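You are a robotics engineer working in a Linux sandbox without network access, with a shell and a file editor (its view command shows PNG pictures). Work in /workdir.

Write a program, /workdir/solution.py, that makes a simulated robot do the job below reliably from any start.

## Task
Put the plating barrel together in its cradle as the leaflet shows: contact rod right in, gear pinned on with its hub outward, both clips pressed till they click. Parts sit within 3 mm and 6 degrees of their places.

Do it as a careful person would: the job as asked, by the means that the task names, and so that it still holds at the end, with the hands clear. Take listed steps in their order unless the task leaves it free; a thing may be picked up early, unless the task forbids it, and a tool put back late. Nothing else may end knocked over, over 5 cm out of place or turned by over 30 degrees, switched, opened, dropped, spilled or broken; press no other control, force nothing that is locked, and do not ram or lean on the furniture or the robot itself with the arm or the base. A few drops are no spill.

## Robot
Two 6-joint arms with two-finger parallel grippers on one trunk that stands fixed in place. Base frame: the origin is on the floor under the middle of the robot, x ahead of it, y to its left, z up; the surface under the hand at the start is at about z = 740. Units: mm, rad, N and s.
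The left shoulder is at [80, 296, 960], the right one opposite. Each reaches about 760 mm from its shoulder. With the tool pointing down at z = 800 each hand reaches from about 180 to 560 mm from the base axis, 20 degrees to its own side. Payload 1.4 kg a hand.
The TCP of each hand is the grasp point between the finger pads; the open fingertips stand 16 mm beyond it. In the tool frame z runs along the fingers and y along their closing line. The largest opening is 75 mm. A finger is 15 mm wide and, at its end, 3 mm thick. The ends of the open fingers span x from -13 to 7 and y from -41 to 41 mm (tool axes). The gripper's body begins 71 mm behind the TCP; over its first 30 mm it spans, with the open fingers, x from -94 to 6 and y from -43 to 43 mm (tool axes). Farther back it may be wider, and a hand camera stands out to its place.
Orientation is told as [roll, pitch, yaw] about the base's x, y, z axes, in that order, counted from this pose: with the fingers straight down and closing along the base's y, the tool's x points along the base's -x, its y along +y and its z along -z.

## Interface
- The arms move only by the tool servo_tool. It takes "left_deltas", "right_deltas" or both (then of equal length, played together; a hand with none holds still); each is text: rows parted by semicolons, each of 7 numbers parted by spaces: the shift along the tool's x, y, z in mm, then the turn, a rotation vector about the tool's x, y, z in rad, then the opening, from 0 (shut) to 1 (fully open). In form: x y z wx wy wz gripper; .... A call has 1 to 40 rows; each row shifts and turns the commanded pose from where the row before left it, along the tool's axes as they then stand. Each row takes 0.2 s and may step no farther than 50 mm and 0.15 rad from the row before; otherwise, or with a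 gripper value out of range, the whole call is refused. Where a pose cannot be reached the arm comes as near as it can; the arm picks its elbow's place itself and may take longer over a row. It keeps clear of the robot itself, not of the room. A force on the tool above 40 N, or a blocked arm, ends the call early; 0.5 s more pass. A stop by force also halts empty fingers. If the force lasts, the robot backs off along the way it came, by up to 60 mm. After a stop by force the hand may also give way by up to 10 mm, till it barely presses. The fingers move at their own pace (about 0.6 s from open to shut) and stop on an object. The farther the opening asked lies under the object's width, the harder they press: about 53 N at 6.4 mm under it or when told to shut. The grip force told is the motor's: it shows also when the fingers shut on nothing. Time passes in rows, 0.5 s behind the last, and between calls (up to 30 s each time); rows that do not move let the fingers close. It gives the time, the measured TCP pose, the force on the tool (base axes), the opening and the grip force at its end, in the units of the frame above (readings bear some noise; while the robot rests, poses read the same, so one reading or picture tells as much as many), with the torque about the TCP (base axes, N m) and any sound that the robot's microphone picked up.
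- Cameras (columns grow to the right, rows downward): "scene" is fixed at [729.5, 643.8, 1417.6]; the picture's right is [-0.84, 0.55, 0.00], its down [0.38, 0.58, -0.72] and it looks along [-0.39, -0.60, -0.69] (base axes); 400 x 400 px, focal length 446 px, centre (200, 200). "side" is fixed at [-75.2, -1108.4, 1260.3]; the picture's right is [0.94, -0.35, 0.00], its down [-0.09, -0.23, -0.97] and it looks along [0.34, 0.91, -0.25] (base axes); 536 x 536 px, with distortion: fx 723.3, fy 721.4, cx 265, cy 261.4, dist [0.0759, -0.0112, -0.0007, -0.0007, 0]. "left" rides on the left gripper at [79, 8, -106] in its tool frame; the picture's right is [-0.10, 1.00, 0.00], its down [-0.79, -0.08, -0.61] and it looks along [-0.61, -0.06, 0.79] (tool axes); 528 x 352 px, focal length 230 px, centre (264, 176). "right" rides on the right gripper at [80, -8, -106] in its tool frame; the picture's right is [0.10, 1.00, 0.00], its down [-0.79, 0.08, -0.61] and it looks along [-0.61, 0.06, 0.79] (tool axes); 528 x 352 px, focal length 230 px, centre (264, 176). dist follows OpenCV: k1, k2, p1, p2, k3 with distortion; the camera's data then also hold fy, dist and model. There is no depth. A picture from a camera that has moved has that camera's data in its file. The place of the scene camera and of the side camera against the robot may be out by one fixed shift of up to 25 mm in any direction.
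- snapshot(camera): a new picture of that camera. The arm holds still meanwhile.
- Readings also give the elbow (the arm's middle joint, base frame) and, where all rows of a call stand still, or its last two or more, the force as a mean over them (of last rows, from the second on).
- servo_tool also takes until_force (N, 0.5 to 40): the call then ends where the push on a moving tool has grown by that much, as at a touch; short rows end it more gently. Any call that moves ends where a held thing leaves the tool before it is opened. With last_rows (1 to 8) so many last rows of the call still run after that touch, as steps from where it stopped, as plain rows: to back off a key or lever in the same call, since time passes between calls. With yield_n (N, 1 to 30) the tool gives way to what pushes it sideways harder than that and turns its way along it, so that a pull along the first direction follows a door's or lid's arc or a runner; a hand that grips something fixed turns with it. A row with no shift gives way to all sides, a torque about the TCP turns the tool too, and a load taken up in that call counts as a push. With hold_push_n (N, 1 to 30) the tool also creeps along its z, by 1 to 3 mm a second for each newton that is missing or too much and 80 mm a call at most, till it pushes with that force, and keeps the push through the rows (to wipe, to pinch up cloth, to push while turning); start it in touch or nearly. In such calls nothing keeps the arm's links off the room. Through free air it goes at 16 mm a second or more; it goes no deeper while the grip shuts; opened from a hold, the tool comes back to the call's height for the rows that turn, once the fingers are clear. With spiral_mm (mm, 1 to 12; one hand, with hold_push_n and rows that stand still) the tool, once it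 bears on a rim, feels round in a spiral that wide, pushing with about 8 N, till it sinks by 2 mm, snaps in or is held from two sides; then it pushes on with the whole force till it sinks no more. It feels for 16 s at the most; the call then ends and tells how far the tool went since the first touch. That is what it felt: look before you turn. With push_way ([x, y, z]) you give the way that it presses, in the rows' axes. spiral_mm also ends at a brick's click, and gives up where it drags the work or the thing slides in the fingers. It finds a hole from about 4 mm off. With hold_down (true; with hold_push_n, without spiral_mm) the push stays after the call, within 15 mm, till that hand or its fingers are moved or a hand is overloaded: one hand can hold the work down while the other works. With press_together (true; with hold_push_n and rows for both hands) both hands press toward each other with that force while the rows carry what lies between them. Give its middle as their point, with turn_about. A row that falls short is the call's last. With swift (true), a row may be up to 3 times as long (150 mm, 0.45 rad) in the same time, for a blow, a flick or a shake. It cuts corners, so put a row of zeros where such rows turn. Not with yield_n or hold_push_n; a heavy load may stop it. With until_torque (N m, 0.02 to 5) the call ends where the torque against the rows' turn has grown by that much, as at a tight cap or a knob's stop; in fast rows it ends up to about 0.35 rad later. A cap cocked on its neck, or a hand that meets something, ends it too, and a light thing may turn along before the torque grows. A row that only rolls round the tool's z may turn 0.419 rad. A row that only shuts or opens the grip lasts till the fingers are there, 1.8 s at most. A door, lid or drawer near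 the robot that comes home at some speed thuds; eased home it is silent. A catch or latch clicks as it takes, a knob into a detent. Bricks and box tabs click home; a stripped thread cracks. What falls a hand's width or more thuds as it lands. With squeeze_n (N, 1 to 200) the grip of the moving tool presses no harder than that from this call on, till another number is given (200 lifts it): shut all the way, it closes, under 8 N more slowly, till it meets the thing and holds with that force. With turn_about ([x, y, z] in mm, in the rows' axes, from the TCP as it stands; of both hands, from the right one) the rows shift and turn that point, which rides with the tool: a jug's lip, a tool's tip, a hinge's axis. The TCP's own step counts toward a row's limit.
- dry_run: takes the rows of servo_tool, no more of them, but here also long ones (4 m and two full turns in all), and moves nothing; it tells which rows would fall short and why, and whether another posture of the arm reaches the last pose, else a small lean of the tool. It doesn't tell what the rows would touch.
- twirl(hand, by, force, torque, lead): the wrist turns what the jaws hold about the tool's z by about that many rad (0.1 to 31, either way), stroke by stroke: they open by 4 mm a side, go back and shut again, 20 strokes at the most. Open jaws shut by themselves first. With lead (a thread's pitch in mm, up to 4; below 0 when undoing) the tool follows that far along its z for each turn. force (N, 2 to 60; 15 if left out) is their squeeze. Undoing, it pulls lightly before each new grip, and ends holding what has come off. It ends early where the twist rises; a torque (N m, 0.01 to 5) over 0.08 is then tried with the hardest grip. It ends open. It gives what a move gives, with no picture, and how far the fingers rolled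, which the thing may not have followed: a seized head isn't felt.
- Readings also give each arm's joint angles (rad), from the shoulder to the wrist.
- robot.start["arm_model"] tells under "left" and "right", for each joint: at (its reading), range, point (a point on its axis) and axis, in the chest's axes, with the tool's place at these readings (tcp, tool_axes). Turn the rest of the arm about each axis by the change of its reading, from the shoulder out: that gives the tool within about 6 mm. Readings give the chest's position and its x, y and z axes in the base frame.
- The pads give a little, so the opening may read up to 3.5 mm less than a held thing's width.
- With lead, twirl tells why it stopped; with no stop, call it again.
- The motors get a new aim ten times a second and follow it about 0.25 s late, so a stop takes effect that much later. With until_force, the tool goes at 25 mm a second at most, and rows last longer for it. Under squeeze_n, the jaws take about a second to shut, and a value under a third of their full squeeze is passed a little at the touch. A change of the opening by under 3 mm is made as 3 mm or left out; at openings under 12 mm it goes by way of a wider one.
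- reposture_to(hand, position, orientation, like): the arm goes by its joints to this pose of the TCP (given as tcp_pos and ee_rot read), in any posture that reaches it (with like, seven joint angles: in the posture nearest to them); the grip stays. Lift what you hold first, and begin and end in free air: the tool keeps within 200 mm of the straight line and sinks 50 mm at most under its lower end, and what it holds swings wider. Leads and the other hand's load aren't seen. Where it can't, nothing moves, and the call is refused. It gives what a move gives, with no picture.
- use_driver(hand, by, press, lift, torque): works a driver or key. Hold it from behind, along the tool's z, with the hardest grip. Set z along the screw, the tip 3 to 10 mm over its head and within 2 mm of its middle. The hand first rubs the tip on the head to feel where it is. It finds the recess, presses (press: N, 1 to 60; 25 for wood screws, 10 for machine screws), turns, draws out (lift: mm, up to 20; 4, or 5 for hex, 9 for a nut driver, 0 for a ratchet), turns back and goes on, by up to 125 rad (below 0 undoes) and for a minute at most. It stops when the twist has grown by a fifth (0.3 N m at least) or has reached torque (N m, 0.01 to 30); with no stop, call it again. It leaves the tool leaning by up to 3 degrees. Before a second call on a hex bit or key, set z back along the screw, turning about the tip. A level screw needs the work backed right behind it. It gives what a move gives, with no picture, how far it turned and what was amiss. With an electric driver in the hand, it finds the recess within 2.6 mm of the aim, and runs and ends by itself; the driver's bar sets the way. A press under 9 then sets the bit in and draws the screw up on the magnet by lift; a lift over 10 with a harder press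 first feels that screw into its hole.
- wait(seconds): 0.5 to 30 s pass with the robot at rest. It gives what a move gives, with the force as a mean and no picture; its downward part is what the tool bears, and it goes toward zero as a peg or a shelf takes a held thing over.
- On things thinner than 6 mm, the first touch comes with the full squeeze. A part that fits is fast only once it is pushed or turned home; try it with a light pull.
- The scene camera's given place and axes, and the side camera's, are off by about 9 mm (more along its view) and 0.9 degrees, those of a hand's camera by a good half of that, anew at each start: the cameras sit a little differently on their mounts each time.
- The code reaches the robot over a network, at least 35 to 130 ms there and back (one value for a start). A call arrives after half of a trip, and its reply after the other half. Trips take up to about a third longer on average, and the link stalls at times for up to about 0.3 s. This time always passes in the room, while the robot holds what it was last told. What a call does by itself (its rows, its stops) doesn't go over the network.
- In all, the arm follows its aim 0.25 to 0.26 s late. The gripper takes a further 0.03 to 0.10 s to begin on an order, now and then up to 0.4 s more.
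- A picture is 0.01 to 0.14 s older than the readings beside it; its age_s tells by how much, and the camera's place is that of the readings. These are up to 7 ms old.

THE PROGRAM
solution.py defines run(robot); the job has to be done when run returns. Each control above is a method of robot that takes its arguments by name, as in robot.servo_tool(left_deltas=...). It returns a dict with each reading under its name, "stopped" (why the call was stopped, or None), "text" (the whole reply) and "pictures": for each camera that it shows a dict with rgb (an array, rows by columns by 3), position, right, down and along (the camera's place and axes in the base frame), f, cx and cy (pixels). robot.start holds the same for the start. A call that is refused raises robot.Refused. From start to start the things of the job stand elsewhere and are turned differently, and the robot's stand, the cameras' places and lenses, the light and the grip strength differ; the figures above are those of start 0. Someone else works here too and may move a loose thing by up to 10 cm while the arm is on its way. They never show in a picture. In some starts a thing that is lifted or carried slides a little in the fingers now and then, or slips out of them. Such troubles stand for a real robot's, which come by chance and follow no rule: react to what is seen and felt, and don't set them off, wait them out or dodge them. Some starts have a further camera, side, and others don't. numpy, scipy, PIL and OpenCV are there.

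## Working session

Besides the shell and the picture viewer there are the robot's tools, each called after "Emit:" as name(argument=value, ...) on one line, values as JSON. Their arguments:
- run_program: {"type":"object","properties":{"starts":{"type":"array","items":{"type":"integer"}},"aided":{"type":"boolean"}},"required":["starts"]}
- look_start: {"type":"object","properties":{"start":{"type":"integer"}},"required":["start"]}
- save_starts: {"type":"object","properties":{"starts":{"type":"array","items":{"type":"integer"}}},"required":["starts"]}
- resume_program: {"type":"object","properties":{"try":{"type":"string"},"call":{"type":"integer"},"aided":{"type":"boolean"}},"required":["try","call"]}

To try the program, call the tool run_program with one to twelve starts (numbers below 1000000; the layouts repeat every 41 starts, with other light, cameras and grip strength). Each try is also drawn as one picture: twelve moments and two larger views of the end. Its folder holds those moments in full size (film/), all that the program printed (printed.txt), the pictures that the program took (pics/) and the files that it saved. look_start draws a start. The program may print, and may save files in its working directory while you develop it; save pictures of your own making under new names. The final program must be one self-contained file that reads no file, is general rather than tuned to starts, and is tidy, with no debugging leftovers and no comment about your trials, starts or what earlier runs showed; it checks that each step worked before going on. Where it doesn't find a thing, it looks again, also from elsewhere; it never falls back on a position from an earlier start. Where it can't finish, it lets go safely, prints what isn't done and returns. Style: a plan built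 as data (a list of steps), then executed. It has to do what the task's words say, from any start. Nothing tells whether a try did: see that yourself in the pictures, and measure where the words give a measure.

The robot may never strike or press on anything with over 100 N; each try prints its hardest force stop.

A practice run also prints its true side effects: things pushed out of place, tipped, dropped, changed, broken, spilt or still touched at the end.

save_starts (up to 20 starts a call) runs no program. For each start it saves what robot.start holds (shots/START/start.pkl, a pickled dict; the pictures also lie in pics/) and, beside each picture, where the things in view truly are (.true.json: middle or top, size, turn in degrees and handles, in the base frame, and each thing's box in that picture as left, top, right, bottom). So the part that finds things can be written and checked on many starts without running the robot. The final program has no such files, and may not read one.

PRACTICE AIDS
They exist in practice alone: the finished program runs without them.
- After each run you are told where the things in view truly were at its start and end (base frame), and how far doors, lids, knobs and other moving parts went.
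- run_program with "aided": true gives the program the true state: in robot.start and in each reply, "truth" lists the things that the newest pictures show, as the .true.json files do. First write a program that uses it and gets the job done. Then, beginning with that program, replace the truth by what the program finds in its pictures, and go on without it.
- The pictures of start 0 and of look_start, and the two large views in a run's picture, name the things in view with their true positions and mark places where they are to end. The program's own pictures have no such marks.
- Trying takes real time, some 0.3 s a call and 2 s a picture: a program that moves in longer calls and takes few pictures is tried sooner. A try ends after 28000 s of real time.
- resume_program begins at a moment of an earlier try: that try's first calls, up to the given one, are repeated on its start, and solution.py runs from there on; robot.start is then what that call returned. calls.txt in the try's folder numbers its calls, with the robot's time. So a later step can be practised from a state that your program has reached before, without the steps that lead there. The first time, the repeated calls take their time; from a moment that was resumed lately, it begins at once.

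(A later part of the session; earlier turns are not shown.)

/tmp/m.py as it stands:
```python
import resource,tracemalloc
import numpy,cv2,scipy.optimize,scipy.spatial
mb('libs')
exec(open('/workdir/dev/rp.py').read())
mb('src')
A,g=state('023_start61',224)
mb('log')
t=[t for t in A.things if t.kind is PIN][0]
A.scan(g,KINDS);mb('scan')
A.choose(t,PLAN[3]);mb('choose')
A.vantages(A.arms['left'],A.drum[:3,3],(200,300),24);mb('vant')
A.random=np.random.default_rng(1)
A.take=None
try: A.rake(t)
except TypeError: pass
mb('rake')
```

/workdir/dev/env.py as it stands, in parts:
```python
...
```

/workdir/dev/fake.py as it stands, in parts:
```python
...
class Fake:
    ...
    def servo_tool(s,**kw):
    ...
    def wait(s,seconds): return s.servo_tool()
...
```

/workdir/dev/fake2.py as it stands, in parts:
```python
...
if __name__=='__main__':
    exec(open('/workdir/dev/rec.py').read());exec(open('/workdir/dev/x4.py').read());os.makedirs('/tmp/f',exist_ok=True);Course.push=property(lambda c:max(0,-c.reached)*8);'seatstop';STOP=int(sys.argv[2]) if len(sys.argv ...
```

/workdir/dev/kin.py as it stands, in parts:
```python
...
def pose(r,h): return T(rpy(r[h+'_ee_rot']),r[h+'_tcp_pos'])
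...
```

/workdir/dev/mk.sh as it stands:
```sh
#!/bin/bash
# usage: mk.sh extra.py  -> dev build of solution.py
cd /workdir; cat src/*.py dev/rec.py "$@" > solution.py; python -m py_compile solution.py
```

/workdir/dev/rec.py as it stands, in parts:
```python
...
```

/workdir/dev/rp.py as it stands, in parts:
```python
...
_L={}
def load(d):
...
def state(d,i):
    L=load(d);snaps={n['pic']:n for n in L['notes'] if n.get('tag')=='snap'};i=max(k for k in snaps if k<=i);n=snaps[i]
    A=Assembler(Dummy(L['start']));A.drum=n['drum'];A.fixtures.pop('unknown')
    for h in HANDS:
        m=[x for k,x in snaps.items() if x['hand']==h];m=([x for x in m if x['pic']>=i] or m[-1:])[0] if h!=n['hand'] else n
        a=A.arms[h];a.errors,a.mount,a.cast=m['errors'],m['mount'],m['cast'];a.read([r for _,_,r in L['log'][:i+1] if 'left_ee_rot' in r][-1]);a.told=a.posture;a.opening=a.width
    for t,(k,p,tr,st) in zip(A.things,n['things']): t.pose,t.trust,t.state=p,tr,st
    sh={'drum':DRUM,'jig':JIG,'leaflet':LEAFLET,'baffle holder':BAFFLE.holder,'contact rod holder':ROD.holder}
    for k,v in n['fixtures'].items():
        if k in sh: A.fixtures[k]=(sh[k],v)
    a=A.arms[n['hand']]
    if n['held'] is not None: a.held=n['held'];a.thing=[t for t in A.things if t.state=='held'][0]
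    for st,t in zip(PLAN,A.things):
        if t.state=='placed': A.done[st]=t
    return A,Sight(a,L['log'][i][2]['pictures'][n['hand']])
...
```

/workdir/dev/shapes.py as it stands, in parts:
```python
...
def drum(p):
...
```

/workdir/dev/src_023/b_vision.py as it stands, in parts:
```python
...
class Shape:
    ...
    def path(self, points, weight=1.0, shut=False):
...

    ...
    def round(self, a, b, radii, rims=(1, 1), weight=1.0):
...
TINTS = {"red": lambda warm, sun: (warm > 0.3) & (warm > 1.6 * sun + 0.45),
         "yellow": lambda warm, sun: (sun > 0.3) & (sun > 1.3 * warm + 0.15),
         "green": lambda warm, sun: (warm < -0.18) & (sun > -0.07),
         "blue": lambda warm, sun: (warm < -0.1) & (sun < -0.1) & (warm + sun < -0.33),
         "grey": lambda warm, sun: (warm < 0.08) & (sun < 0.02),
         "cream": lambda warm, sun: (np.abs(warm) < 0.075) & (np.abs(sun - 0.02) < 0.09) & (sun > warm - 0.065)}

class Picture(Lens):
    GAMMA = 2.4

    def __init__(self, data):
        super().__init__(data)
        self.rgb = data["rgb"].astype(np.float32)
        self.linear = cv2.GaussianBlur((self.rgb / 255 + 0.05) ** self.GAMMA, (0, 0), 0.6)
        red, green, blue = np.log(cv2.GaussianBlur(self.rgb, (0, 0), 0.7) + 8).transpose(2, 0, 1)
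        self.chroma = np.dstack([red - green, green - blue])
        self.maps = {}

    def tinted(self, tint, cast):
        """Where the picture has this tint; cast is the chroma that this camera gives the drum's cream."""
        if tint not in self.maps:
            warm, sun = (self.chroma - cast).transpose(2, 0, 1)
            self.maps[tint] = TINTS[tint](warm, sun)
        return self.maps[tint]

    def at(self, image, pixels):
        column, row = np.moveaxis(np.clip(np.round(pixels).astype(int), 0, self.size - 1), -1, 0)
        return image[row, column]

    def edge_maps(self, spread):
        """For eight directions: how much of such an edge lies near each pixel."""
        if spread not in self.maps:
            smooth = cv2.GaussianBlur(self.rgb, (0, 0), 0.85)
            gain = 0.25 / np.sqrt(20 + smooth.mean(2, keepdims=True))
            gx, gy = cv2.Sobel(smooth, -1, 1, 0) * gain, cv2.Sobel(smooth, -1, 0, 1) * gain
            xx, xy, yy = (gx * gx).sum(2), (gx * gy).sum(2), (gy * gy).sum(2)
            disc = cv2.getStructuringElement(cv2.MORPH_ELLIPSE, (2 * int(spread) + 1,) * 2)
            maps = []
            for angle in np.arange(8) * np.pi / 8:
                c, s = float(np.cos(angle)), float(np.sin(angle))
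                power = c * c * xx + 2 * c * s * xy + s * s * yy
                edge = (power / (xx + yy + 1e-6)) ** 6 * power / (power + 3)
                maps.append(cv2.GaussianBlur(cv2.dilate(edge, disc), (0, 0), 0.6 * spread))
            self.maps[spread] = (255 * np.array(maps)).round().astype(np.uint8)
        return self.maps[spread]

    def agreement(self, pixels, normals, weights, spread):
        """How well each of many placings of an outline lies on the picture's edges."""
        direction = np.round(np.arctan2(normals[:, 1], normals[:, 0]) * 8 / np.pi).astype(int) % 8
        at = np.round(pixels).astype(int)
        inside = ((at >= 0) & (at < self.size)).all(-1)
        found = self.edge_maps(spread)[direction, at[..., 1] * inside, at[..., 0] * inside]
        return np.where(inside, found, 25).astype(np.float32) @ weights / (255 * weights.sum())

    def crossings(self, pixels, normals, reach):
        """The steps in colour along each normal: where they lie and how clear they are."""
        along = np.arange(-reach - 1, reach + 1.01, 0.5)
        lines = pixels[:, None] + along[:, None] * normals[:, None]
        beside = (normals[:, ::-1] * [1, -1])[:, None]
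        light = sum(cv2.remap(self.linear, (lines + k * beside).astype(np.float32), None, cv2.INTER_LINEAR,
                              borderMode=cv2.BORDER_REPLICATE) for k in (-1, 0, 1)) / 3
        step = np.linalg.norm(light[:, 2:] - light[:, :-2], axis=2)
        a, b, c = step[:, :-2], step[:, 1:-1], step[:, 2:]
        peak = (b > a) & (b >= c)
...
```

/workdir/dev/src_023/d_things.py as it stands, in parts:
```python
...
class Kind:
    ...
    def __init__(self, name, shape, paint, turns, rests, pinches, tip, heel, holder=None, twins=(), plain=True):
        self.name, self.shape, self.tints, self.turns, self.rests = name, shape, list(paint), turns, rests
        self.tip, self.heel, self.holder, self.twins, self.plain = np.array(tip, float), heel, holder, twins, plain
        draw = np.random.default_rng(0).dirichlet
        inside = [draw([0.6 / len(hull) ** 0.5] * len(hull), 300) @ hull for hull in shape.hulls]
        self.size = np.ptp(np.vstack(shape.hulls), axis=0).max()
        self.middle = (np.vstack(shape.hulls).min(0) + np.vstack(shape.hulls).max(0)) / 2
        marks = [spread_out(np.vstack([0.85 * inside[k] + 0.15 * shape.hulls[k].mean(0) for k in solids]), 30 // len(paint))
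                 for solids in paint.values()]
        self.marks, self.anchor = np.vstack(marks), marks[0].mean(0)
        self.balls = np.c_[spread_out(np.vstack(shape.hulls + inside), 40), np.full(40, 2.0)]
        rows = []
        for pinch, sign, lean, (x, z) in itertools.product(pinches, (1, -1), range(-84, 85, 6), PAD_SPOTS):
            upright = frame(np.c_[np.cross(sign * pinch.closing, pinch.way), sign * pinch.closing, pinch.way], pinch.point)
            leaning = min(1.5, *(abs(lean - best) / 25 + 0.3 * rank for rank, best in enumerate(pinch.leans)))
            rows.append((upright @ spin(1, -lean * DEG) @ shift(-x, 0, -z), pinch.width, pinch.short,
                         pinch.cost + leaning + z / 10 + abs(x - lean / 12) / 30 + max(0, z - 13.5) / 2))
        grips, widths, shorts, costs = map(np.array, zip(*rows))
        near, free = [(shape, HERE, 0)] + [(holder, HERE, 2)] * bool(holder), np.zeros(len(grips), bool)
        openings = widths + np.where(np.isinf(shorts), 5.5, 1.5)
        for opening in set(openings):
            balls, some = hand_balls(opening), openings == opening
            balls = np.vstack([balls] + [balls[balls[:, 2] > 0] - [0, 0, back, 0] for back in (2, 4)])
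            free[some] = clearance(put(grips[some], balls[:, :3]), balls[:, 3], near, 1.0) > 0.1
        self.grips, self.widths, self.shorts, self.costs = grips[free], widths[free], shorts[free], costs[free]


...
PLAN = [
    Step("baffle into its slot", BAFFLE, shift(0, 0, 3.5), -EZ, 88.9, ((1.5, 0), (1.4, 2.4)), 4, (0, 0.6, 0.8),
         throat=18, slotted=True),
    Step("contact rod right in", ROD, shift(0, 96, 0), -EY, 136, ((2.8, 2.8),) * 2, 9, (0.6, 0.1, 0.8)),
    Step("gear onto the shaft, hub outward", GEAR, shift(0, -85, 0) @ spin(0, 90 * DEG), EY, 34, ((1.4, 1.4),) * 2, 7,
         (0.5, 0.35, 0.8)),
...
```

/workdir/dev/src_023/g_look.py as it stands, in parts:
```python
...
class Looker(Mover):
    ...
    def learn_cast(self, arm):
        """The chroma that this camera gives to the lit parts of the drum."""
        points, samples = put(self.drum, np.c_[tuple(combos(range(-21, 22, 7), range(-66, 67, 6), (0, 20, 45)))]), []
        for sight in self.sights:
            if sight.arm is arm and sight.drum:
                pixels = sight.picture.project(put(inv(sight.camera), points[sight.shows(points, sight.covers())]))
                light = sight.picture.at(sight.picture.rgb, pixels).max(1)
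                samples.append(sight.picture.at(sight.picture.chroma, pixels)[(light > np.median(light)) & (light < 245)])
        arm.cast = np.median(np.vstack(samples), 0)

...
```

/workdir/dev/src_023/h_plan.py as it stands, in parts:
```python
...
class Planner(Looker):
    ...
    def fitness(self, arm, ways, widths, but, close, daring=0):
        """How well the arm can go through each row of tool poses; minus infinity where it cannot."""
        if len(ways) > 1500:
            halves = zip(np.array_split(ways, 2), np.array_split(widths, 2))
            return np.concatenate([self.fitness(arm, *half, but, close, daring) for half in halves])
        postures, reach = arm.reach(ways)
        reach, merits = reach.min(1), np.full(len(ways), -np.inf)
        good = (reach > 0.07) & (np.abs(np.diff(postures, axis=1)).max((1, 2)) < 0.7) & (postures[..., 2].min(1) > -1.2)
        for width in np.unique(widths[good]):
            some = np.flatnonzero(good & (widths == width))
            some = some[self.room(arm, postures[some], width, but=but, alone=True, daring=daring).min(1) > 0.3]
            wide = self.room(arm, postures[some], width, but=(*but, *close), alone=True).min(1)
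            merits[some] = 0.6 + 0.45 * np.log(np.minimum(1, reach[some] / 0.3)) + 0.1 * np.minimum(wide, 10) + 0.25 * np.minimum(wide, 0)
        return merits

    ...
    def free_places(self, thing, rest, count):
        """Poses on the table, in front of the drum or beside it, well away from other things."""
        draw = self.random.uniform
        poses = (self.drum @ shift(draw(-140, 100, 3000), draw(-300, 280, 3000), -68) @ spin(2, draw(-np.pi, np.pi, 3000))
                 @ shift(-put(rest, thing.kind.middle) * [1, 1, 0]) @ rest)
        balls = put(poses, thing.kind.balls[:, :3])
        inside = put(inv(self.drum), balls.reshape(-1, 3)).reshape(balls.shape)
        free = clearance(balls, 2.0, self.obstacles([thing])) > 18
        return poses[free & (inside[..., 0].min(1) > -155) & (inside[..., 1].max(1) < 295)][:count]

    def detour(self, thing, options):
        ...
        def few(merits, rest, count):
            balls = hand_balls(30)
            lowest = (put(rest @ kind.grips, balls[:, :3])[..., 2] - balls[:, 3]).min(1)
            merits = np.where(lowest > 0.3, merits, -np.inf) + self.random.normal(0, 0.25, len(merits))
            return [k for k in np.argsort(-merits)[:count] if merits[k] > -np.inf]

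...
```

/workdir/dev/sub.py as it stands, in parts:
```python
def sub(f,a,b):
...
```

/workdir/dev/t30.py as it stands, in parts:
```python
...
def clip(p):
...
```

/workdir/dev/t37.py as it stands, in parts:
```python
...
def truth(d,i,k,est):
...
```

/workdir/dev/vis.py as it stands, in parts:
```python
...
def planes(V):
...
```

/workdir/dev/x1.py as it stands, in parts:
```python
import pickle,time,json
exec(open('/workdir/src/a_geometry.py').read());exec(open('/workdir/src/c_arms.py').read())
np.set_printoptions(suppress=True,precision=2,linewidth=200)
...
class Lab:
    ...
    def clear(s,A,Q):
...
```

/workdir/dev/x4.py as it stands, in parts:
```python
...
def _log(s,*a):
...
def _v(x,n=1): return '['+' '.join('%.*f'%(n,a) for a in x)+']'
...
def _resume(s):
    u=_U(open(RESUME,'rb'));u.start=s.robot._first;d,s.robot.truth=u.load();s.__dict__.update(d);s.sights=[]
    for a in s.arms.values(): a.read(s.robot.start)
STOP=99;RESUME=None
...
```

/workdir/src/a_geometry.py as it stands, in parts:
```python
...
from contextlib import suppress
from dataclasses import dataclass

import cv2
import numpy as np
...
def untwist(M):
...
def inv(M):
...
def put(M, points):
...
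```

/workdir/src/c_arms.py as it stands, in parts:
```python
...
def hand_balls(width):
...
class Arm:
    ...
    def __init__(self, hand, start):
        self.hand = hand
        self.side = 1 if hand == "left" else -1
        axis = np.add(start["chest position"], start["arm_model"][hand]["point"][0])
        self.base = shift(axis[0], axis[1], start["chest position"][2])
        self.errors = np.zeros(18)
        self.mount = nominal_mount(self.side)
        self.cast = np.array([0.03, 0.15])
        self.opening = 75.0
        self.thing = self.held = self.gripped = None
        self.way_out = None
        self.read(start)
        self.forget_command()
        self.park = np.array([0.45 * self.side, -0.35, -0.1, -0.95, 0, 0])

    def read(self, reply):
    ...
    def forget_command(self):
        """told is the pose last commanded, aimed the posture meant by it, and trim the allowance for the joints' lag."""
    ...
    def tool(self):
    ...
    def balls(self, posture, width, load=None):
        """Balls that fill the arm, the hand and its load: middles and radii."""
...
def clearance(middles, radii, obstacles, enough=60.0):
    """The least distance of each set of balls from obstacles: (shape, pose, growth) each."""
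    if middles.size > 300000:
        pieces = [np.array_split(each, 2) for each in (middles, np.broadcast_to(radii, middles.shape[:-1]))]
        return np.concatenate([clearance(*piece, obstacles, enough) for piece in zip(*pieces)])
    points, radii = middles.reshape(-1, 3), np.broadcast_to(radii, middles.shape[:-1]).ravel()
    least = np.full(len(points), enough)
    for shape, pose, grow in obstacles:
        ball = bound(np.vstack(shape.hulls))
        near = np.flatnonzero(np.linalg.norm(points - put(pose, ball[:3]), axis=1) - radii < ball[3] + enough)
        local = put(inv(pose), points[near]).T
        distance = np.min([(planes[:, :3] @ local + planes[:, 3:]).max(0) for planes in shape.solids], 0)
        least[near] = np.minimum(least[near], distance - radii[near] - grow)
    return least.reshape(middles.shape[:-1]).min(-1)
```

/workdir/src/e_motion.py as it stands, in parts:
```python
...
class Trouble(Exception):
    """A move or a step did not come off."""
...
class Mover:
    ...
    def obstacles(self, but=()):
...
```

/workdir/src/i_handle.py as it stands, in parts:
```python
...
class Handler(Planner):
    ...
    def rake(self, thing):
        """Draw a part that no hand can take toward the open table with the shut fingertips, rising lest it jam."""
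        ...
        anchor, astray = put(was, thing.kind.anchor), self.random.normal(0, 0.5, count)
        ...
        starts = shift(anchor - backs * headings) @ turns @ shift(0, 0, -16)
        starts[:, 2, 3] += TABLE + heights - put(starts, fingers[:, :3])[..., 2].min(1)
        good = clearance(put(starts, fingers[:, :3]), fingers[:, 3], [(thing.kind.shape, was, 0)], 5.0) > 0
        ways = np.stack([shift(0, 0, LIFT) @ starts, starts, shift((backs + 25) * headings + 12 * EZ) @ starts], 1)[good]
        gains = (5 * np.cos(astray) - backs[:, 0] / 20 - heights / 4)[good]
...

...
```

```bash
cd /workdir; export OMP_NUM_THREADS=1; cat > /tmp/e.py <<'EOF'
exec(open('/workdir/dev/sub.py').read())
s=open('/workdir/src/b_vision.py').read()
a=s.index('class Picture(Lens):');b=s.index('    def agreement(')
s=s[:a]+'''class Picture(Lens):
    """A picture and the maps made from it, of which only the latest are kept."""

    GAMMA = 2.4

    def __init__(self, data):
        super().__init__(data)
        self.rgb = data["rgb"]

    def smoothed(self, blur):
        return cv2.GaussianBlur(self.rgb.astype(np.float32), (0, 0), blur)

    @property
    @lru_cache(10)
    def linear(self):
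        return cv2.GaussianBlur((self.rgb.astype(np.float32) / 255 + 0.05) ** self.GAMMA, (0, 0), 0.6)

    @property
    @lru_cache(2)
    def chroma(self):
        red, green, blue = np.log(self.smoothed(0.7) + 8).transpose(2, 0, 1)
        return np.dstack([red - green, green - blue])

    @lru_cache(8)
    def tinted(self, tint, cast):
        """Where the picture has this tint; cast is the chroma that this camera gives the drum's cream."""
        return TINTS[tint](*(self.chroma - cast).transpose(2, 0, 1))

    def at(self, image, pixels):
        column, row = np.moveaxis(np.clip(np.round(pixels).astype(int), 0, self.size - 1), -1, 0)
        return image[row, column]

    @lru_cache(4)
    def edge_maps(self, spread):
        """For eight directions: how much of such an edge lies near each pixel."""
        smooth = self.smoothed(0.85)
        gain = 0.25 / np.sqrt(20 + smooth.mean(2, keepdims=True))
        gx, gy = cv2.Sobel(smooth, -1, 1, 0) * gain, cv2.Sobel(smooth, -1, 0, 1) * gain
        xx, xy, yy = (gx * gx).sum(2), (gx * gy).sum(2), (gy * gy).sum(2)
        disc = cv2.getStructuringElement(cv2.MORPH_ELLIPSE, (2 * int(spread) + 1,) * 2)
        maps = []
        for angle in np.arange(8) * np.pi / 8:
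            c, s = float(np.cos(angle)), float(np.sin(angle))
            power = c * c * xx + 2 * c * s * xy + s * s * yy
            edge = (power / (xx + yy + 1e-6)) ** 6 * power / (power + 3)
            maps.append((255 * cv2.GaussianBlur(cv2.dilate(edge, disc), (0, 0), 0.6 * spread)).round().astype(np.uint8))
        return np.array(maps)

'''+s[b:]
open('/workdir/src/b_vision.py','w').write(s)
sub('src/a_geometry.py','from dataclasses import dataclass\n','from dataclasses import dataclass\nfrom functools import lru_cache\n')
sub('src/c_arms.py','self.cast = np.array([0.03, 0.15])','self.cast = (0.03, 0.15)')
sub('src/g_look.py','arm.cast = np.median(np.vstack(samples), 0)','arm.cast = tuple(np.median(np.vstack(samples), 0))')
sub('src/c_arms.py','''    if middles.size > 300000:
        pieces = [np.array_split(each, 2) for each in (middles, np.broadcast_to(radii, middles.shape[:-1]))]
        return np.concatenate([clearance(*piece, obstacles, enough) for piece in zip(*pieces)])
''','')
open('/workdir/src/c_arms.py','a').write('''

def clearance_at(poses, balls, obstacles, enough=60.0):
    """The same for one set of balls in each of many poses."""
    return np.concatenate([clearance(put(some, balls[:, :3]), balls[:, 3], obstacles, enough)
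                           for some in np.array_split(poses, 1 + len(poses) // 400)])


def lowest(poses, balls):
    """The height of the lowest point of a set of balls in each of many poses."""
    return np.concatenate([(some[:, 2, :3] @ balls[:, :3].T - balls[:, 3]).min(1) + some[:, 2, 3]
                           for some in np.array_split(poses, 1 + len(poses) // 2000)])
''')
sub('src/d_things.py','clearance(put(grips[some], balls[:, :3]), balls[:, 3], near, 1.0)','clearance_at(grips[some], balls, near, 1.0)')
sub('src/h_plan.py','''        balls = put(poses, thing.kind.balls[:, :3])
        inside = put(inv(self.drum), balls.reshape(-1, 3)).reshape(balls.shape)
        free = clearance(balls, 2.0, self.obstacles([thing])) > 18
''','''        inside = put(inv(self.drum) @ poses, thing.kind.balls[:, :3])
        free = clearance_at(poses, thing.kind.balls, self.obstacles([thing])) > 18
''')
sub('src/h_plan.py','''            balls = hand_balls(30)
            lowest = (put(rest @ kind.grips, balls[:, :3])[..., 2] - balls[:, 3]).min(1)
            merits = np.where(lowest > 0.3, merits, -np.inf) + self.random.normal(0, 0.25, len(merits))
''','''            merits = np.where(lowest(rest @ kind.grips, hand_balls(30)) > 0.3, merits, -np.inf)
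            merits += self.random.normal(0, 0.25, len(merits))
''')
sub('src/h_plan.py','if len(ways) > 1500:','if len(ways) > 300:')
sub('src/i_handle.py','''heights - put(starts, fingers[:, :3])[..., 2].min(1)
        good = clearance(put(starts, fingers[:, :3]), fingers[:, 3], [(thing.kind.shape, was, 0)], 5.0) > 0
''','''heights - lowest(starts, fingers * [1, 1, 1, 0])
        good = clearance_at(starts, fingers, [(thing.kind.shape, was, 0)], 5.0) > 0
''')
sub('dev/rp.py',"m['errors'],m['mount'],m['cast']","m['errors'],m['mount'],tuple(m['cast'])")
sub('dev/x4.py',"for a in s.arms.values(): a.read(s.robot.start)","for a in s.arms.values(): a.read(s.robot.start);a.cast=tuple(a.cast)")
EOF
python /tmp/e.py; time python /tmp/m.py
```

```text
libs 89 89
src 254 146
log 254 153
scan 254 170
choose 254 197
vant 254 197
rake 254 205
real	0m24.154s
user	0m22.991s
sys	0m0.475s
```

```bash
cd /workdir; export OMP_NUM_THREADS=1; cat > /tmp/e.py <<'EOF'
exec(open('/workdir/dev/sub.py').read())
sub('src/c_arms.py','''        local = put(inv(pose), points[near]).T
        distance = np.min([(planes[:, :3] @ local + planes[:, 3:]).max(0) for planes in shape.solids], 0)
        least[near] = np.minimum(least[near], distance - radii[near] - grow)
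''','''        for some in np.array_split(near, 1 + len(near) // 10000):
            local = put(inv(pose), points[some]).T
            distance = np.min([(planes[:, :3] @ local + planes[:, 3:]).max(0) for planes in shape.solids], 0)
            least[some] = np.minimum(least[some], distance - radii[some] - grow)
''')
EOF
python /tmp/e.py; time python /tmp/m.py; sed -n 1,30p dev/x5.py | cut -c1-200
```

```text
libs 89 89
src 114 106
log 146 146
scan 169 169
choose 175 176
vant 175 176
rake 201 187
# development only: repeated baffle insertions
_A5=Assembler
class Assembler(_A5):
    def put_in(s,arm,step,seat,short):
        hover=step.entry+s.HOVER
        for trial in range(6):
            c=Course(arm,step,seat,step.kind.tip,s.drum,aside=np.zeros(3))
            s.travel(arm,arm.reach(c.tool(hover))[0]);arm.way_out=c.tool(hover);s.line_up(c,short,True);n=len(s.robot.log)
            r=s.feel_in(c,60,6);m=len(s.robot.log)-n;r=r and s.in_line(c)
            _log(s,'TRIAL',r,m,'calls')
            arm.trim=np.zeros(6);s.move(c,step.entry+9);s.move(c,hover)
        super().put_in(arm,step,seat,short)
STOP=1
real	0m22.284s
user	0m21.647s
sys	0m0.365s
```

```bash
cd /workdir; export OMP_NUM_THREADS=1; grep -H "left the tool\|slipped" runs/*/printed.txt | cut -c1-170; cat > /tmp/a.py <<'EOF'
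exec(open('/workdir/dev/rp.py').read())
for f in sorted(glob.glob('/workdir/runs/*/printed.txt')):
    if 'left the tool' in open(f).read() and os.path.exists(f[:-11]+'log.pkl'):
        L=load(f[:-12])
        for i,(n,kw,r) in enumerate(L['log']):
            if r.get('stopped') and 'left the tool' in r['stopped']:
                h=[k for k in kw if 'deltas' in k][0][:-7];j=max(k for k in range(i) if L['log'][k][0]=='servo_tool' and L['log'][k][2][h+'_gripper_force']<5)
                print(f[14:25],i,i-j,'t %.1f'%(r['t']-L['log'][j+1][2]['t']),'grasp',L['log'][j+1][2][h+'_tcp_pos'],'w',L['log'][j+1][2][h+'_gripper_width'],'at',r[h+'_tcp_pos'],r[h+'_gripper_width'],r.get('heard'))
        _L.clear()
EOF
python /tmp/a.py; ls runs | cut -c1-3 | uniq -c | tr '\n' ' '
```

```text
runs/020_start22/printed.txt:door onto the collar: the left arm stopped short (stopped in row 8 (left hand): the held thing left the tool; the commanded pose is now the m
runs/020_start25/printed.txt:pin through the shaft: the right arm stopped short (stopped in row 19 (right hand): the held thing left the tool; the commanded pose is now t
runs/023_start58/printed.txt:door onto the collar: the left arm stopped short (stopped in row 7 (left hand): the held thing left the tool; the commanded pose is now the m
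runs/023_start58/printed.txt:door onto the collar: the left arm stopped short (stopped in row 6 (left hand): the held thing left the tool; the commanded pose is now the m
020_start22 369 3 t 7.3 grasp [329.0, 155.6, 769.0] w 11.2 at [329.7, 69.6, 894.3] 0.0 None
020_start25 215 3 t 6.9 grasp [635.7, -72.8, 758.2] w 11.5 at [419.8, -166.8, 806.8] 0.0 thud
023_start58 361 2 t 2.5 grasp [352.7, 7.3, 775.4] w 11.3 at [353.2, 6.9, 814.1] 0.0 None
023_start58 378 3 t 5.1 grasp [350.4, 3.6, 775.3] w 31.2 at [391.7, -10.8, 921.2] 0.0 None
      1 003       1 004       1 005       1 006       2 007       2 008       4 009       3 010       2 011       3 012       3 013       6 014       7 015       8 016       6 017       5 018       4 020       1 021       1 022      10 023 
```

```bash
cd /workdir; export OMP_NUM_THREADS=1; cat > dev/x6.py <<'EOF'
# development only: opens the fingers once on the way with each part, to try the recovery
_A6=Assembler
class Assembler(_A6):
    def take_up(s,thing,choice):
        super().take_up(thing,choice)
        if s.todrop>0: s.todrop-=1;s.dropping=True
    def send(s,arm,poses):
        if getattr(s,'dropping',False) and arm.thing:
            s.dropping=False;g=np.random.default_rng(int(abs(s.drum[0,3])*1000)+len(s.robot.log))
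            k=int(g.uniform(0.05,0.72)*len(poses));some=poses[max(0,k-36):k+3]
            if k>36: super().send(arm,poses[:k-36])
            o=np.zeros(len(some));o[-3:]=min(1,(arm.width+12)/75)
            rows=np.c_[untwist(inv(np.concatenate([[arm.told],some[:-1]]))@some),o]
            r=s.robot.servo_tool(**{arm.hand+'_deltas':';'.join(' '.join('%.6f'%v for v in row) for row in rows)});arm.read(r);arm.told=some[-1]
            P=arm.tool()@arm.held;_log(s,'DROP',arm.thing.kind.name,'at',_v(put(inv(s.drum)@P,arm.thing.kind.middle),0),'up',_v(P[2,:3]),r.get('heard'))
            s.robot.wait(seconds=1);super().send(arm,np.array([arm.told]*5));arm.forget_command();raise Trouble('still held')
        super().send(arm,poses)
    def locate(s,kind):
        try: t=super().locate(kind)
        finally: _log(s,'  truth',[(x['centre'],x.get('yaw'),x.get('tilt')) for x in s.robot.truth.get(_KN[kind],[])])
        _log(s,'  up',_v(t.pose[2,:3]));return t
    def carry_out(s,step):
        k=PLAN.index(step);s.todrop=int(k in DROPS)
        if k in SKIP: return
        try: super().carry_out(step)
        except Trouble as t: print('GAVE UP',t);_log(s,'GAVE UP')
DROPS=range(7);SKIP=()
EOF
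bash dev/mk.sh dev/x4.py dev/x6.py && echo ok
```

```text
ok
```

Emit:
run_program(starts=[62,64,65,68,70,71,72,73], aided=true)

```text
start 62: the program ran to its end; ended at 2197 s after 937 calls; force stops 0; side effects: none; picture: runs/024_start62/film.png
truly, at the start (base frame, mm): baffle plate middle [275.0, 230.0, 785.0], turned -90.0 degrees; contact rod middle [495.0, 274.0, 755.0], turned 90.0 degrees; drive gear middle [307.0, -89.0, 749.0], turned -91.0 degrees; lock pin middle [336.0, -234.0, 746.0], turned 76.0 degrees; barrel door middle [273.0, 110.0, 753.0], turned -53.0 degrees; door clip middle [398.0, -140.0, 755.0], turned 98.0 degrees; door clip middle [395.0, -76.0, 755.0], turned 123.0 degrees; barrel drum middle [395.0, 87.0, 814.0], turned -90.0 degrees; barrel leaflet middle [655.0, 96.0, 873.0], turned -91.0 degrees
truly, at the end (base frame, mm): baffle plate middle [355.0, 206.0, 742.0], turned -179.0 degrees; contact rod middle [393.0, 143.0, 808.0], turned -3.0 degrees; drive gear middle [395.0, 5.0, 808.0], turned 0.0 degrees; lock pin middle [395.0, -11.0, 813.0], turned 4.0 degrees; barrel door middle [394.0, 100.0, 867.0], turned -90.0 degrees; door clip middle [395.0, 55.0, 867.0], turned 90.0 degrees; door clip middle [371.0, -129.0, 747.0], turned 77.0 degrees
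baffle into its slot: the baffle slipped out of the fingers
baffle into its slot: no hand could take the baffle where it lay
baffle into its slot: no hand could take the baffle where it lay
baffle into its slot: no hand could take the baffle where it lay
baffle into its slot: no hand could take the baffle where it lay
baffle into its slot: no hand could take the baffle where it lay
baffle into its slot: no hand could take the baffle where it lay
baffle into its slot: no hand could take the baffle where it lay
GAVE UP gave up on the baffle
contact rod right in: the contact rod slipped out of the fingers
gear onto the shaft, hub outward: the gear slipped out of the fingers
gear onto the shaft, hub outward: no free way for the right arm
pin through the shaft: the pin slipped out of the fingers
door onto the collar: the door slipped out of the fingers
door onto the collar: the door slipped out of the fingers
clip at the gear's end: the clip slipped out of the fingers
clip at the rod's end: no hand could take the clip where it lay
clip at the rod's end: no hand could take the clip where it lay
clip at the rod's end: the fingers met something above the clip
clip at the rod's end: the fingers met something above the clip
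clip at the rod's end: the fingers met something above the clip
clip at the rod's end: the fingers met something above the clip
clip at the rod's end: the fingers met something above the clip
clip at the rod's end: the fingers met something above the clip
GAVE UP gave up on the clip
Not done: baffle into its slot; clip at the rod's end
t 2197 cpu 590 MB 309

start 64: the program ran to its end; ended at 2521 s after 785 calls; force stops 1, the hardest at 50 N; side effects: barrel baffle is still touched; picture: runs/024_start64/film.png
truly, at the start (base frame, mm): baffle plate middle [275.0, 180.0, 785.0], turned -90.0 degrees; contact rod middle [495.0, 223.0, 755.0], turned 90.0 degrees; drive gear middle [252.0, -93.0, 749.0], turned 106.0 degrees; lock pin middle [326.0, -126.0, 746.0], turned -80.0 degrees; barrel door middle [258.0, 76.0, 753.0], turned -129.0 degrees; door clip middle [503.0, -54.0, 755.0], turned -2.0 degrees; door clip middle [407.0, -157.0, 755.0], turned 146.0 degrees; barrel drum middle [395.0, 37.0, 814.0], turned -90.0 degrees
truly, at the end (base frame, mm): baffle plate middle [71.0, 115.0, 142.0], turned -16.0 degrees; contact rod middle [395.0, 95.0, 807.0], turned -179.0 degrees; drive gear middle [397.0, -44.0, 808.0], turned 150.0 degrees; lock pin middle [396.0, -61.0, 813.0], turned 162.0 degrees; barrel door middle [395.0, 51.0, 867.0], turned -89.0 degrees; door clip middle [378.0, -88.0, 747.0], turned -59.0 degrees; door clip middle [396.0, 6.0, 867.0], turned -89.0 degrees
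baffle into its slot: the baffle slipped out of the fingers
baffle into its slot: the baffle was not found
baffle into its slot: the baffle was not found
baffle into its slot: the baffle was not found
baffle into its slot: the baffle was not found
baffle into its slot: the baffle was not found
baffle into its slot: the baffle was not found
baffle into its slot: the baffle was not found
GAVE UP gave up on the baffle
contact rod right in: the contact rod slipped out of the fingers
gear onto the shaft, hub outward: the gear slipped out of the fingers
pin through the shaft: the pin slipped out of the fingers
door onto the collar: the door slipped out of the fingers
clip at the gear's end: the clip slipped out of the fingers
clip at the rod's end: no hand could take the clip where it lay
clip at the rod's end: no hand could take the clip where it lay
clip at the rod's end: no hand could take the clip where it lay
clip at the rod's end: no hand could take the clip where it lay
clip at the rod's end: no hand could take the clip where it lay
clip at the rod's end: no hand could take the clip where it lay
clip at the rod's end: no hand could take the clip where it lay
clip at the rod's end: the right arm stopped: stopped in row 22 (right hand): the force on the tool passed its limit at 50 N (the readings are from after the stop); the commanded pose is now the measured one
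GAVE UP gave up on the clip
Not done: baffle into its slot; clip at the rod's end
t 2521 cpu 676 MB 369

start 65: the program ran to its end; ended at 3897 s after 1220 calls; force stops 0; side effects: none; picture: runs/024_start65/film.png
truly, at the start (base frame, mm): baffle plate middle [375.0, 130.0, 785.0], turned -90.0 degrees; contact rod middle [595.0, 173.0, 755.0], turned 90.0 degrees; drive gear middle [366.0, -280.0, 749.0], turned 80.0 degrees; lock pin middle [581.0, -148.0, 746.0], turned -177.0 degrees; barrel door middle [376.0, 12.0, 753.0], turned 83.0 degrees; door clip middle [454.0, -177.0, 755.0], turned 9.0 degrees; door clip middle [457.0, -311.0, 755.0], turned -4.0 degrees; barrel drum middle [495.0, -13.0, 814.0], turned -90.0 degrees
truly, at the end (base frame, mm): baffle plate middle [413.0, -69.0, 742.0], turned -69.0 degrees; contact rod middle [495.0, 45.0, 807.0], turned -1.0 degrees; drive gear middle [169.0, -109.0, 55.0], turned -5.0 degrees; lock pin middle [495.0, -111.0, 813.0], turned 65.0 degrees; barrel door middle [495.0, 1.0, 867.0], turned 89.0 degrees; door clip middle [495.0, -44.0, 867.0], turned 91.0 degrees; door clip middle [495.0, 46.0, 867.0], turned 89.0 degrees
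baffle into its slot: the baffle slipped out of the fingers
baffle into its slot: the baffle was not found
baffle into its slot: the baffle was not found
baffle into its slot: the baffle was not found
baffle into its slot: the baffle was not found
baffle into its slot: the baffle was not found
baffle into its slot: the baffle was not found
baffle into its slot: the baffle was not found
GAVE UP gave up on the baffle
contact rod right in: the contact rod slipped out of the fingers
gear onto the shaft, hub outward: the gear slipped out of the fingers
gear onto the shaft, hub outward: the gear was not found
gear onto the shaft, hub outward: the gear was not found
gear onto the shaft, hub outward: the gear was not found
gear onto the shaft, hub outward: the gear was not found
gear onto the shaft, hub outward: the gear was not found
gear onto the shaft, hub outward: the gear was not found
gear onto the shaft, hub outward: the gear was not found
GAVE UP gave up on the gear
pin through the shaft: the pin slipped out of the fingers
door onto the collar: the fingers met something above the door
door onto the collar: the fingers missed the door
door onto the collar: the door slipped out of the fingers
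clip at the gear's end: the clip slipped out of the fingers
clip at the gear's end: the fingers missed the clip
clip at the rod's end: no hand could take the clip where it lay
clip at the rod's end: the clip slipped out of the fingers
Not done: baffle into its slot; gear onto the shaft, hub outward
t 3897 cpu 1137 MB 603

start 68: the program ran to its end; ended at 2041 s after 797 calls; force stops 0; side effects: none; picture: runs/024_start68/film.png
truly, at the start (base frame, mm): baffle plate middle [275.0, 280.0, 785.0], turned -90.0 degrees; contact rod middle [495.0, 323.0, 755.0], turned 90.0 degrees; drive gear middle [251.0, 19.0, 749.0], turned 6.0 degrees; lock pin middle [493.0, 147.0, 746.0], turned 176.0 degrees; barrel door middle [268.0, 191.0, 753.0], turned -172.0 degrees; door clip middle [446.0, -6.0, 755.0], turned -76.0 degrees; door clip middle [274.0, -40.0, 755.0], turned -90.0 degrees; barrel drum middle [395.0, 137.0, 814.0], turned -90.0 degrees; barrel leaflet middle [631.0, 120.0, 873.0], turned -91.0 degrees
truly, at the end (base frame, mm): baffle plate middle [284.0, 212.0, 742.0], turned -2.0 degrees; contact rod middle [396.0, 199.0, 807.0], turned -3.0 degrees; drive gear middle [395.0, 56.0, 808.0], turned 179.0 degrees; lock pin middle [395.0, 39.0, 813.0], turned 14.0 degrees; barrel door middle [396.0, 151.0, 867.0], turned 90.0 degrees; door clip middle [405.0, -170.0, 755.0], turned -158.0 degrees; door clip middle [395.0, 105.0, 867.0], turned -90.0 degrees
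baffle into its slot: the baffle slipped out of the fingers
baffle into its slot: no hand could take the baffle where it lay
baffle into its slot: the baffle is not where it was
baffle into its slot: no hand could take the baffle where it lay
baffle into its slot: no hand could take the baffle where it lay
baffle into its slot: no hand could take the baffle where it lay
baffle into its slot: no hand could take the baffle where it lay
baffle into its slot: no hand could take the baffle where it lay
GAVE UP gave up on the baffle
contact rod right in: the contact rod slipped out of the fingers
contact rod right in: the contact rod has slid in the fingers
gear onto the shaft, hub outward: the gear slipped out of the fingers
gear onto the shaft, hub outward: no hand could take the gear where it lay
pin through the shaft: the pin slipped out of the fingers
door onto the collar: the door is not where it was
door onto the collar: the door slipped out of the fingers
clip at the gear's end: the clip slipped out of the fingers
clip at the gear's end: the fingers met something above the clip
clip at the gear's end: the fingers met something above the clip
clip at the rod's end: the fingers met something above the clip
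clip at the rod's end: the clip slipped out of the fingers
clip at the rod's end: no hand could take the clip where it lay
clip at the rod's end: no hand could take the clip where it lay
clip at the rod's end: no hand could take the clip where it lay
clip at the rod's end: no hand could take the clip where it lay
clip at the rod's end: no hand could take the clip where it lay
clip at the rod's end: no hand could take the clip where it lay
GAVE UP gave up on the clip
Not done: baffle into its slot; clip at the rod's end
t 2041 cpu 635 MB 320

start 70: the program ran to its end; ended at 3176 s after 1152 calls; force stops 0; side effects: none; picture: runs/024_start70/film.png
truly, at the start (base frame, mm): baffle plate middle [375.0, 130.0, 785.0], turned -90.0 degrees; contact rod middle [595.0, 174.0, 755.0], turned 90.0 degrees; drive gear middle [353.0, -200.0, 749.0], turned -97.0 degrees; lock pin middle [543.0, -345.0, 746.0], turned -40.0 degrees; barrel door middle [358.0, 23.0, 753.0], turned -103.0 degrees; door clip middle [507.0, -203.0, 755.0], turned -146.0 degrees; door clip middle [484.0, -292.0, 755.0], turned 178.0 degrees
truly, at the end (base frame, mm): baffle plate middle [456.0, 145.0, 760.0], turned -178.0 degrees; contact rod middle [495.0, 44.0, 807.0], turned -180.0 degrees; drive gear middle [493.0, -94.0, 808.0], turned -67.0 degrees; lock pin middle [493.0, -110.0, 813.0], turned 138.0 degrees; barrel door middle [586.0, -35.0, 755.0], turned -87.0 degrees; door clip middle [362.0, -272.0, 747.0], turned 118.0 degrees; door clip middle [494.0, -45.0, 867.0], turned 90.0 degrees
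baffle into its slot: the baffle slipped out of the fingers
baffle into its slot: the baffle is not where it was
baffle into its slot: the fingers missed the baffle
baffle into its slot: the fingers missed the baffle
baffle into its slot: the fingers missed the baffle
baffle into its slot: the fingers missed the baffle
baffle into its slot: the fingers missed the baffle
baffle into its slot: the fingers missed the baffle
GAVE UP gave up on the baffle
contact rod right in: the contact rod slipped out of the fingers
gear onto the shaft, hub outward: the gear slipped out of the fingers
pin through the shaft: the pin slipped out of the fingers
door onto the collar: the door slipped out of the fingers
door onto the collar: the door was not found
door onto the collar: the door was not found
door onto the collar: the door was not found
door onto the collar: the door was not found
door onto the collar: the door was not found
door onto the collar: the door was not found
door onto the collar: the door was not found
GAVE UP gave up on the door
clip at the gear's end: the clip slipped out of the fingers
clip at the gear's end: the clip would not go in
clip at the rod's end: the fingers met something above the clip
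clip at the rod's end: no hand could take the clip where it lay
clip at the rod's end: the fingers met something above the clip
clip at the rod's end: no hand could take the clip where it lay
clip at the rod's end: the fingers met something above the clip
clip at the rod's end: the clip slipped out of the fingers
clip at the rod's end: the fingers met something above the clip
clip at the rod's end: the fingers met something above the clip
GAVE UP gave up on the clip
Not done: baffle into its slot; door onto the collar; clip at the rod's end
t 3176 cpu 762 MB 474

start 71: the program ran to its end; ended at 3048 s after 992 calls; force stops 0; side effects: none; picture: runs/024_start71/film.png
truly, at the start (base frame, mm): baffle plate middle [275.0, 280.0, 785.0], turned -90.0 degrees; contact rod middle [495.0, 323.0, 755.0], turned 90.0 degrees; drive gear middle [268.0, -134.0, 749.0], turned -56.0 degrees; lock pin middle [412.0, -57.0, 746.0], turned -12.0 degrees; barrel door middle [257.0, 162.0, 753.0], turned 75.0 degrees; door clip middle [346.0, -37.0, 755.0], turned -99.0 degrees; door clip middle [431.0, -139.0, 755.0], turned -24.0 degrees; barrel drum middle [395.0, 137.0, 814.0], turned -90.0 degrees; barrel leaflet middle [670.0, 95.0, 873.0], turned -90.0 degrees
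truly, at the end (base frame, mm): baffle plate middle [270.0, 277.0, 770.0], turned -32.0 degrees; contact rod middle [396.0, 196.0, 807.0], turned -177.0 degrees; drive gear middle [308.0, -47.0, 749.0], turned -130.0 degrees; lock pin middle [213.0, -16.0, 52.0], turned -127.0 degrees; barrel door middle [396.0, 151.0, 867.0], turned -90.0 degrees; door clip middle [341.0, -93.0, 747.0], turned -169.0 degrees; door clip middle [396.0, 196.0, 867.0], turned -90.0 degrees
baffle into its slot: the baffle slipped out of the fingers
baffle into its slot: the baffle was not found
baffle into its slot: the baffle was not found
baffle into its slot: the baffle was not found
baffle into its slot: the baffle was not found
baffle into its slot: the baffle was not found
baffle into its slot: the baffle was not found
baffle into its slot: the baffle was not found
GAVE UP gave up on the baffle
contact rod right in: the contact rod slipped out of the fingers
gear onto the shaft, hub outward: the gear slipped out of the fingers
gear onto the shaft, hub outward: no hand could take the gear where it lay
gear onto the shaft, hub outward: no hand could take the gear where it lay
gear onto the shaft, hub outward: no hand could take the gear where it lay
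gear onto the shaft, hub outward: no hand could take the gear where it lay
gear onto the shaft, hub outward: no hand could take the gear where it lay
gear onto the shaft, hub outward: no hand could take the gear where it lay
gear onto the shaft, hub outward: no hand could take the gear where it lay
GAVE UP gave up on the gear
pin through the shaft: the pin slipped out of the fingers
pin through the shaft: the pin was not found
pin through the shaft: the pin was not found
pin through the shaft: the pin was not found
pin through the shaft: the pin was not found
pin through the shaft: the pin was not found
pin through the shaft: the pin was not found
pin through the shaft: the pin was not found
GAVE UP gave up on the pin
door onto the collar: the door slipped out of the fingers
door onto the collar: the door slipped out of the fingers
clip at the gear's end: the clip slipped out of the fingers
clip at the gear's end: no hand could take the clip where it lay
clip at the gear's end: no hand could take the clip where it lay
clip at the gear's end: the fingers met something above the clip
clip at the gear's end: the fingers met something above the clip
clip at the gear's end: the fingers met something above the clip
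clip at the gear's end: the fingers met something above the clip
clip at the gear's end: the fingers met something above the clip
GAVE UP gave up on the clip
clip at the rod's end: the clip slipped out of the fingers
Not done: baffle into its slot; gear onto the shaft, hub outward; pin through the shaft; clip at the gear's end
t 3048 cpu 843 MB 448

start 72: the program ran to its end; ended at 1307 s after 554 calls; force stops 0; side effects: none; picture: runs/024_start72/film.png
truly, at the start (base frame, mm): baffle plate middle [325.0, 80.0, 785.0], turned -90.0 degrees; contact rod middle [545.0, 123.0, 755.0], turned 90.0 degrees; drive gear middle [372.0, -212.0, 749.0], turned -173.0 degrees; lock pin middle [573.0, -177.0, 746.0], turned -104.0 degrees; barrel door middle [296.0, -36.0, 753.0], turned 66.0 degrees; door clip middle [521.0, -267.0, 755.0], turned 53.0 degrees; door clip middle [410.0, -311.0, 755.0], turned 123.0 degrees; barrel drum middle [445.0, -63.0, 814.0], turned -90.0 degrees
truly, at the end (base frame, mm): baffle plate middle [562.0, -108.0, 742.0], turned -180.0 degrees; contact rod middle [446.0, -6.0, 807.0], turned -2.0 degrees; drive gear middle [443.0, -144.0, 808.0], turned -1.0 degrees; lock pin middle [443.0, -161.0, 813.0], turned -178.0 degrees; barrel door middle [445.0, -49.0, 867.0], turned 89.0 degrees; door clip middle [446.0, -4.0, 867.0], turned 89.0 degrees; door clip middle [445.0, -94.0, 867.0], turned -91.0 degrees
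baffle into its slot: the baffle slipped out of the fingers
baffle into its slot: no hand could take the baffle where it lay
baffle into its slot: no hand could take the baffle where it lay
baffle into its slot: no hand could take the baffle where it lay
baffle into its slot: no hand could take the baffle where it lay
baffle into its slot: no hand could take the baffle where it lay
baffle into its slot: no hand could take the baffle where it lay
baffle into its slot: no hand could take the baffle where it lay
GAVE UP gave up on the baffle
contact rod right in: the contact rod slipped out of the fingers
gear onto the shaft, hub outward: the gear slipped out of the fingers
pin through the shaft: the pin slipped out of the fingers
door onto the collar: the door slipped out of the fingers
clip at the gear's end: the clip slipped out of the fingers
clip at the rod's end: the clip slipped out of the fingers
Not done: baffle into its slot
t 1307 cpu 327 MB 263

start 73: the program ran to its end; ended at 1573 s after 627 calls; force stops 3, the hardest at 40 N; side effects: none; picture: runs/024_start73/film.png
truly, at the start (base frame, mm): baffle plate middle [375.0, 180.0, 785.0], turned -90.0 degrees; contact rod middle [595.0, 224.0, 755.0], turned 90.0 degrees; drive gear middle [364.0, -153.0, 749.0], turned -12.0 degrees; lock pin middle [580.0, -240.0, 746.0], turned -41.0 degrees; barrel door middle [371.0, 55.0, 753.0], turned -112.0 degrees; door clip middle [504.0, -148.0, 755.0], turned -115.0 degrees; door clip middle [368.0, -243.0, 755.0], turned -60.0 degrees; barrel drum middle [495.0, 37.0, 814.0], turned -90.0 degrees
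truly, at the end (base frame, mm): baffle plate middle [447.0, 182.0, 760.0], turned -174.0 degrees; contact rod middle [593.0, 223.0, 755.0], turned 90.0 degrees; drive gear middle [493.0, -44.0, 808.0], turned 0.0 degrees; lock pin middle [494.0, -60.0, 813.0], turned -88.0 degrees; barrel door middle [494.0, 51.0, 867.0], turned -90.0 degrees; door clip middle [418.0, -195.0, 747.0], turned -150.0 degrees; door clip middle [494.0, 6.0, 867.0], turned -89.0 degrees
baffle into its slot: the baffle slipped out of the fingers
baffle into its slot: the fingers missed the baffle
baffle into its slot: the baffle is not where it was
baffle into its slot: the fingers missed the baffle
baffle into its slot: the baffle is not where it was
baffle into its slot: the baffle is not where it was
baffle into its slot: the fingers missed the baffle
baffle into its slot: the fingers missed the baffle
GAVE UP gave up on the baffle
contact rod right in: the contact rod is not where it was
contact rod right in: the left arm stopped: stopped in row 2 (left hand): the force on the tool passed its limit at 40 N (the readings are from after the stop); the commanded pose is now the measured one
the left arm stopped: stopped in row 4 (left hand): the force on the tool passed its limit at 40 N (the readings are from after the stop); the commanded pose is now the measured one
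contact rod right in: the contact rod is not where it was
contact rod right in: the fingers met something above the contact rod
contact rod right in: the fingers met something above the contact rod
contact rod right in: the contact rod is not where it was
contact rod right in: the contact rod is not where it was
contact rod right in: the left arm stopped: stopped in row 9 (left hand): the force on the tool passed its limit at 40 N (the readings are from after the stop); the commanded pose is now the measured one
GAVE UP gave up on the contact rod
gear onto the shaft, hub outward: the gear slipped out of the fingers
pin through the shaft: the pin is not where it was
pin through the shaft: the pin slipped out of the fingers
door onto the collar: the door slipped out of the fingers
clip at the gear's end: the clip slipped out of the fingers
clip at the rod's end: no hand could take the clip where it lay
clip at the rod's end: no hand could take the clip where it lay
clip at the rod's end: no hand could take the clip where it lay
clip at the rod's end: no hand could take the clip where it lay
clip at the rod's end: no hand could take the clip where it lay
clip at the rod's end: the clip slipped out of the fingers
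clip at the rod's end: no hand could take the clip where it lay
clip at the rod's end: the fingers met something above the clip
GAVE UP gave up on the clip
Not done: baffle into its slot; contact rod right in; clip at the rod's end
t 1573 cpu 539 MB 317
```

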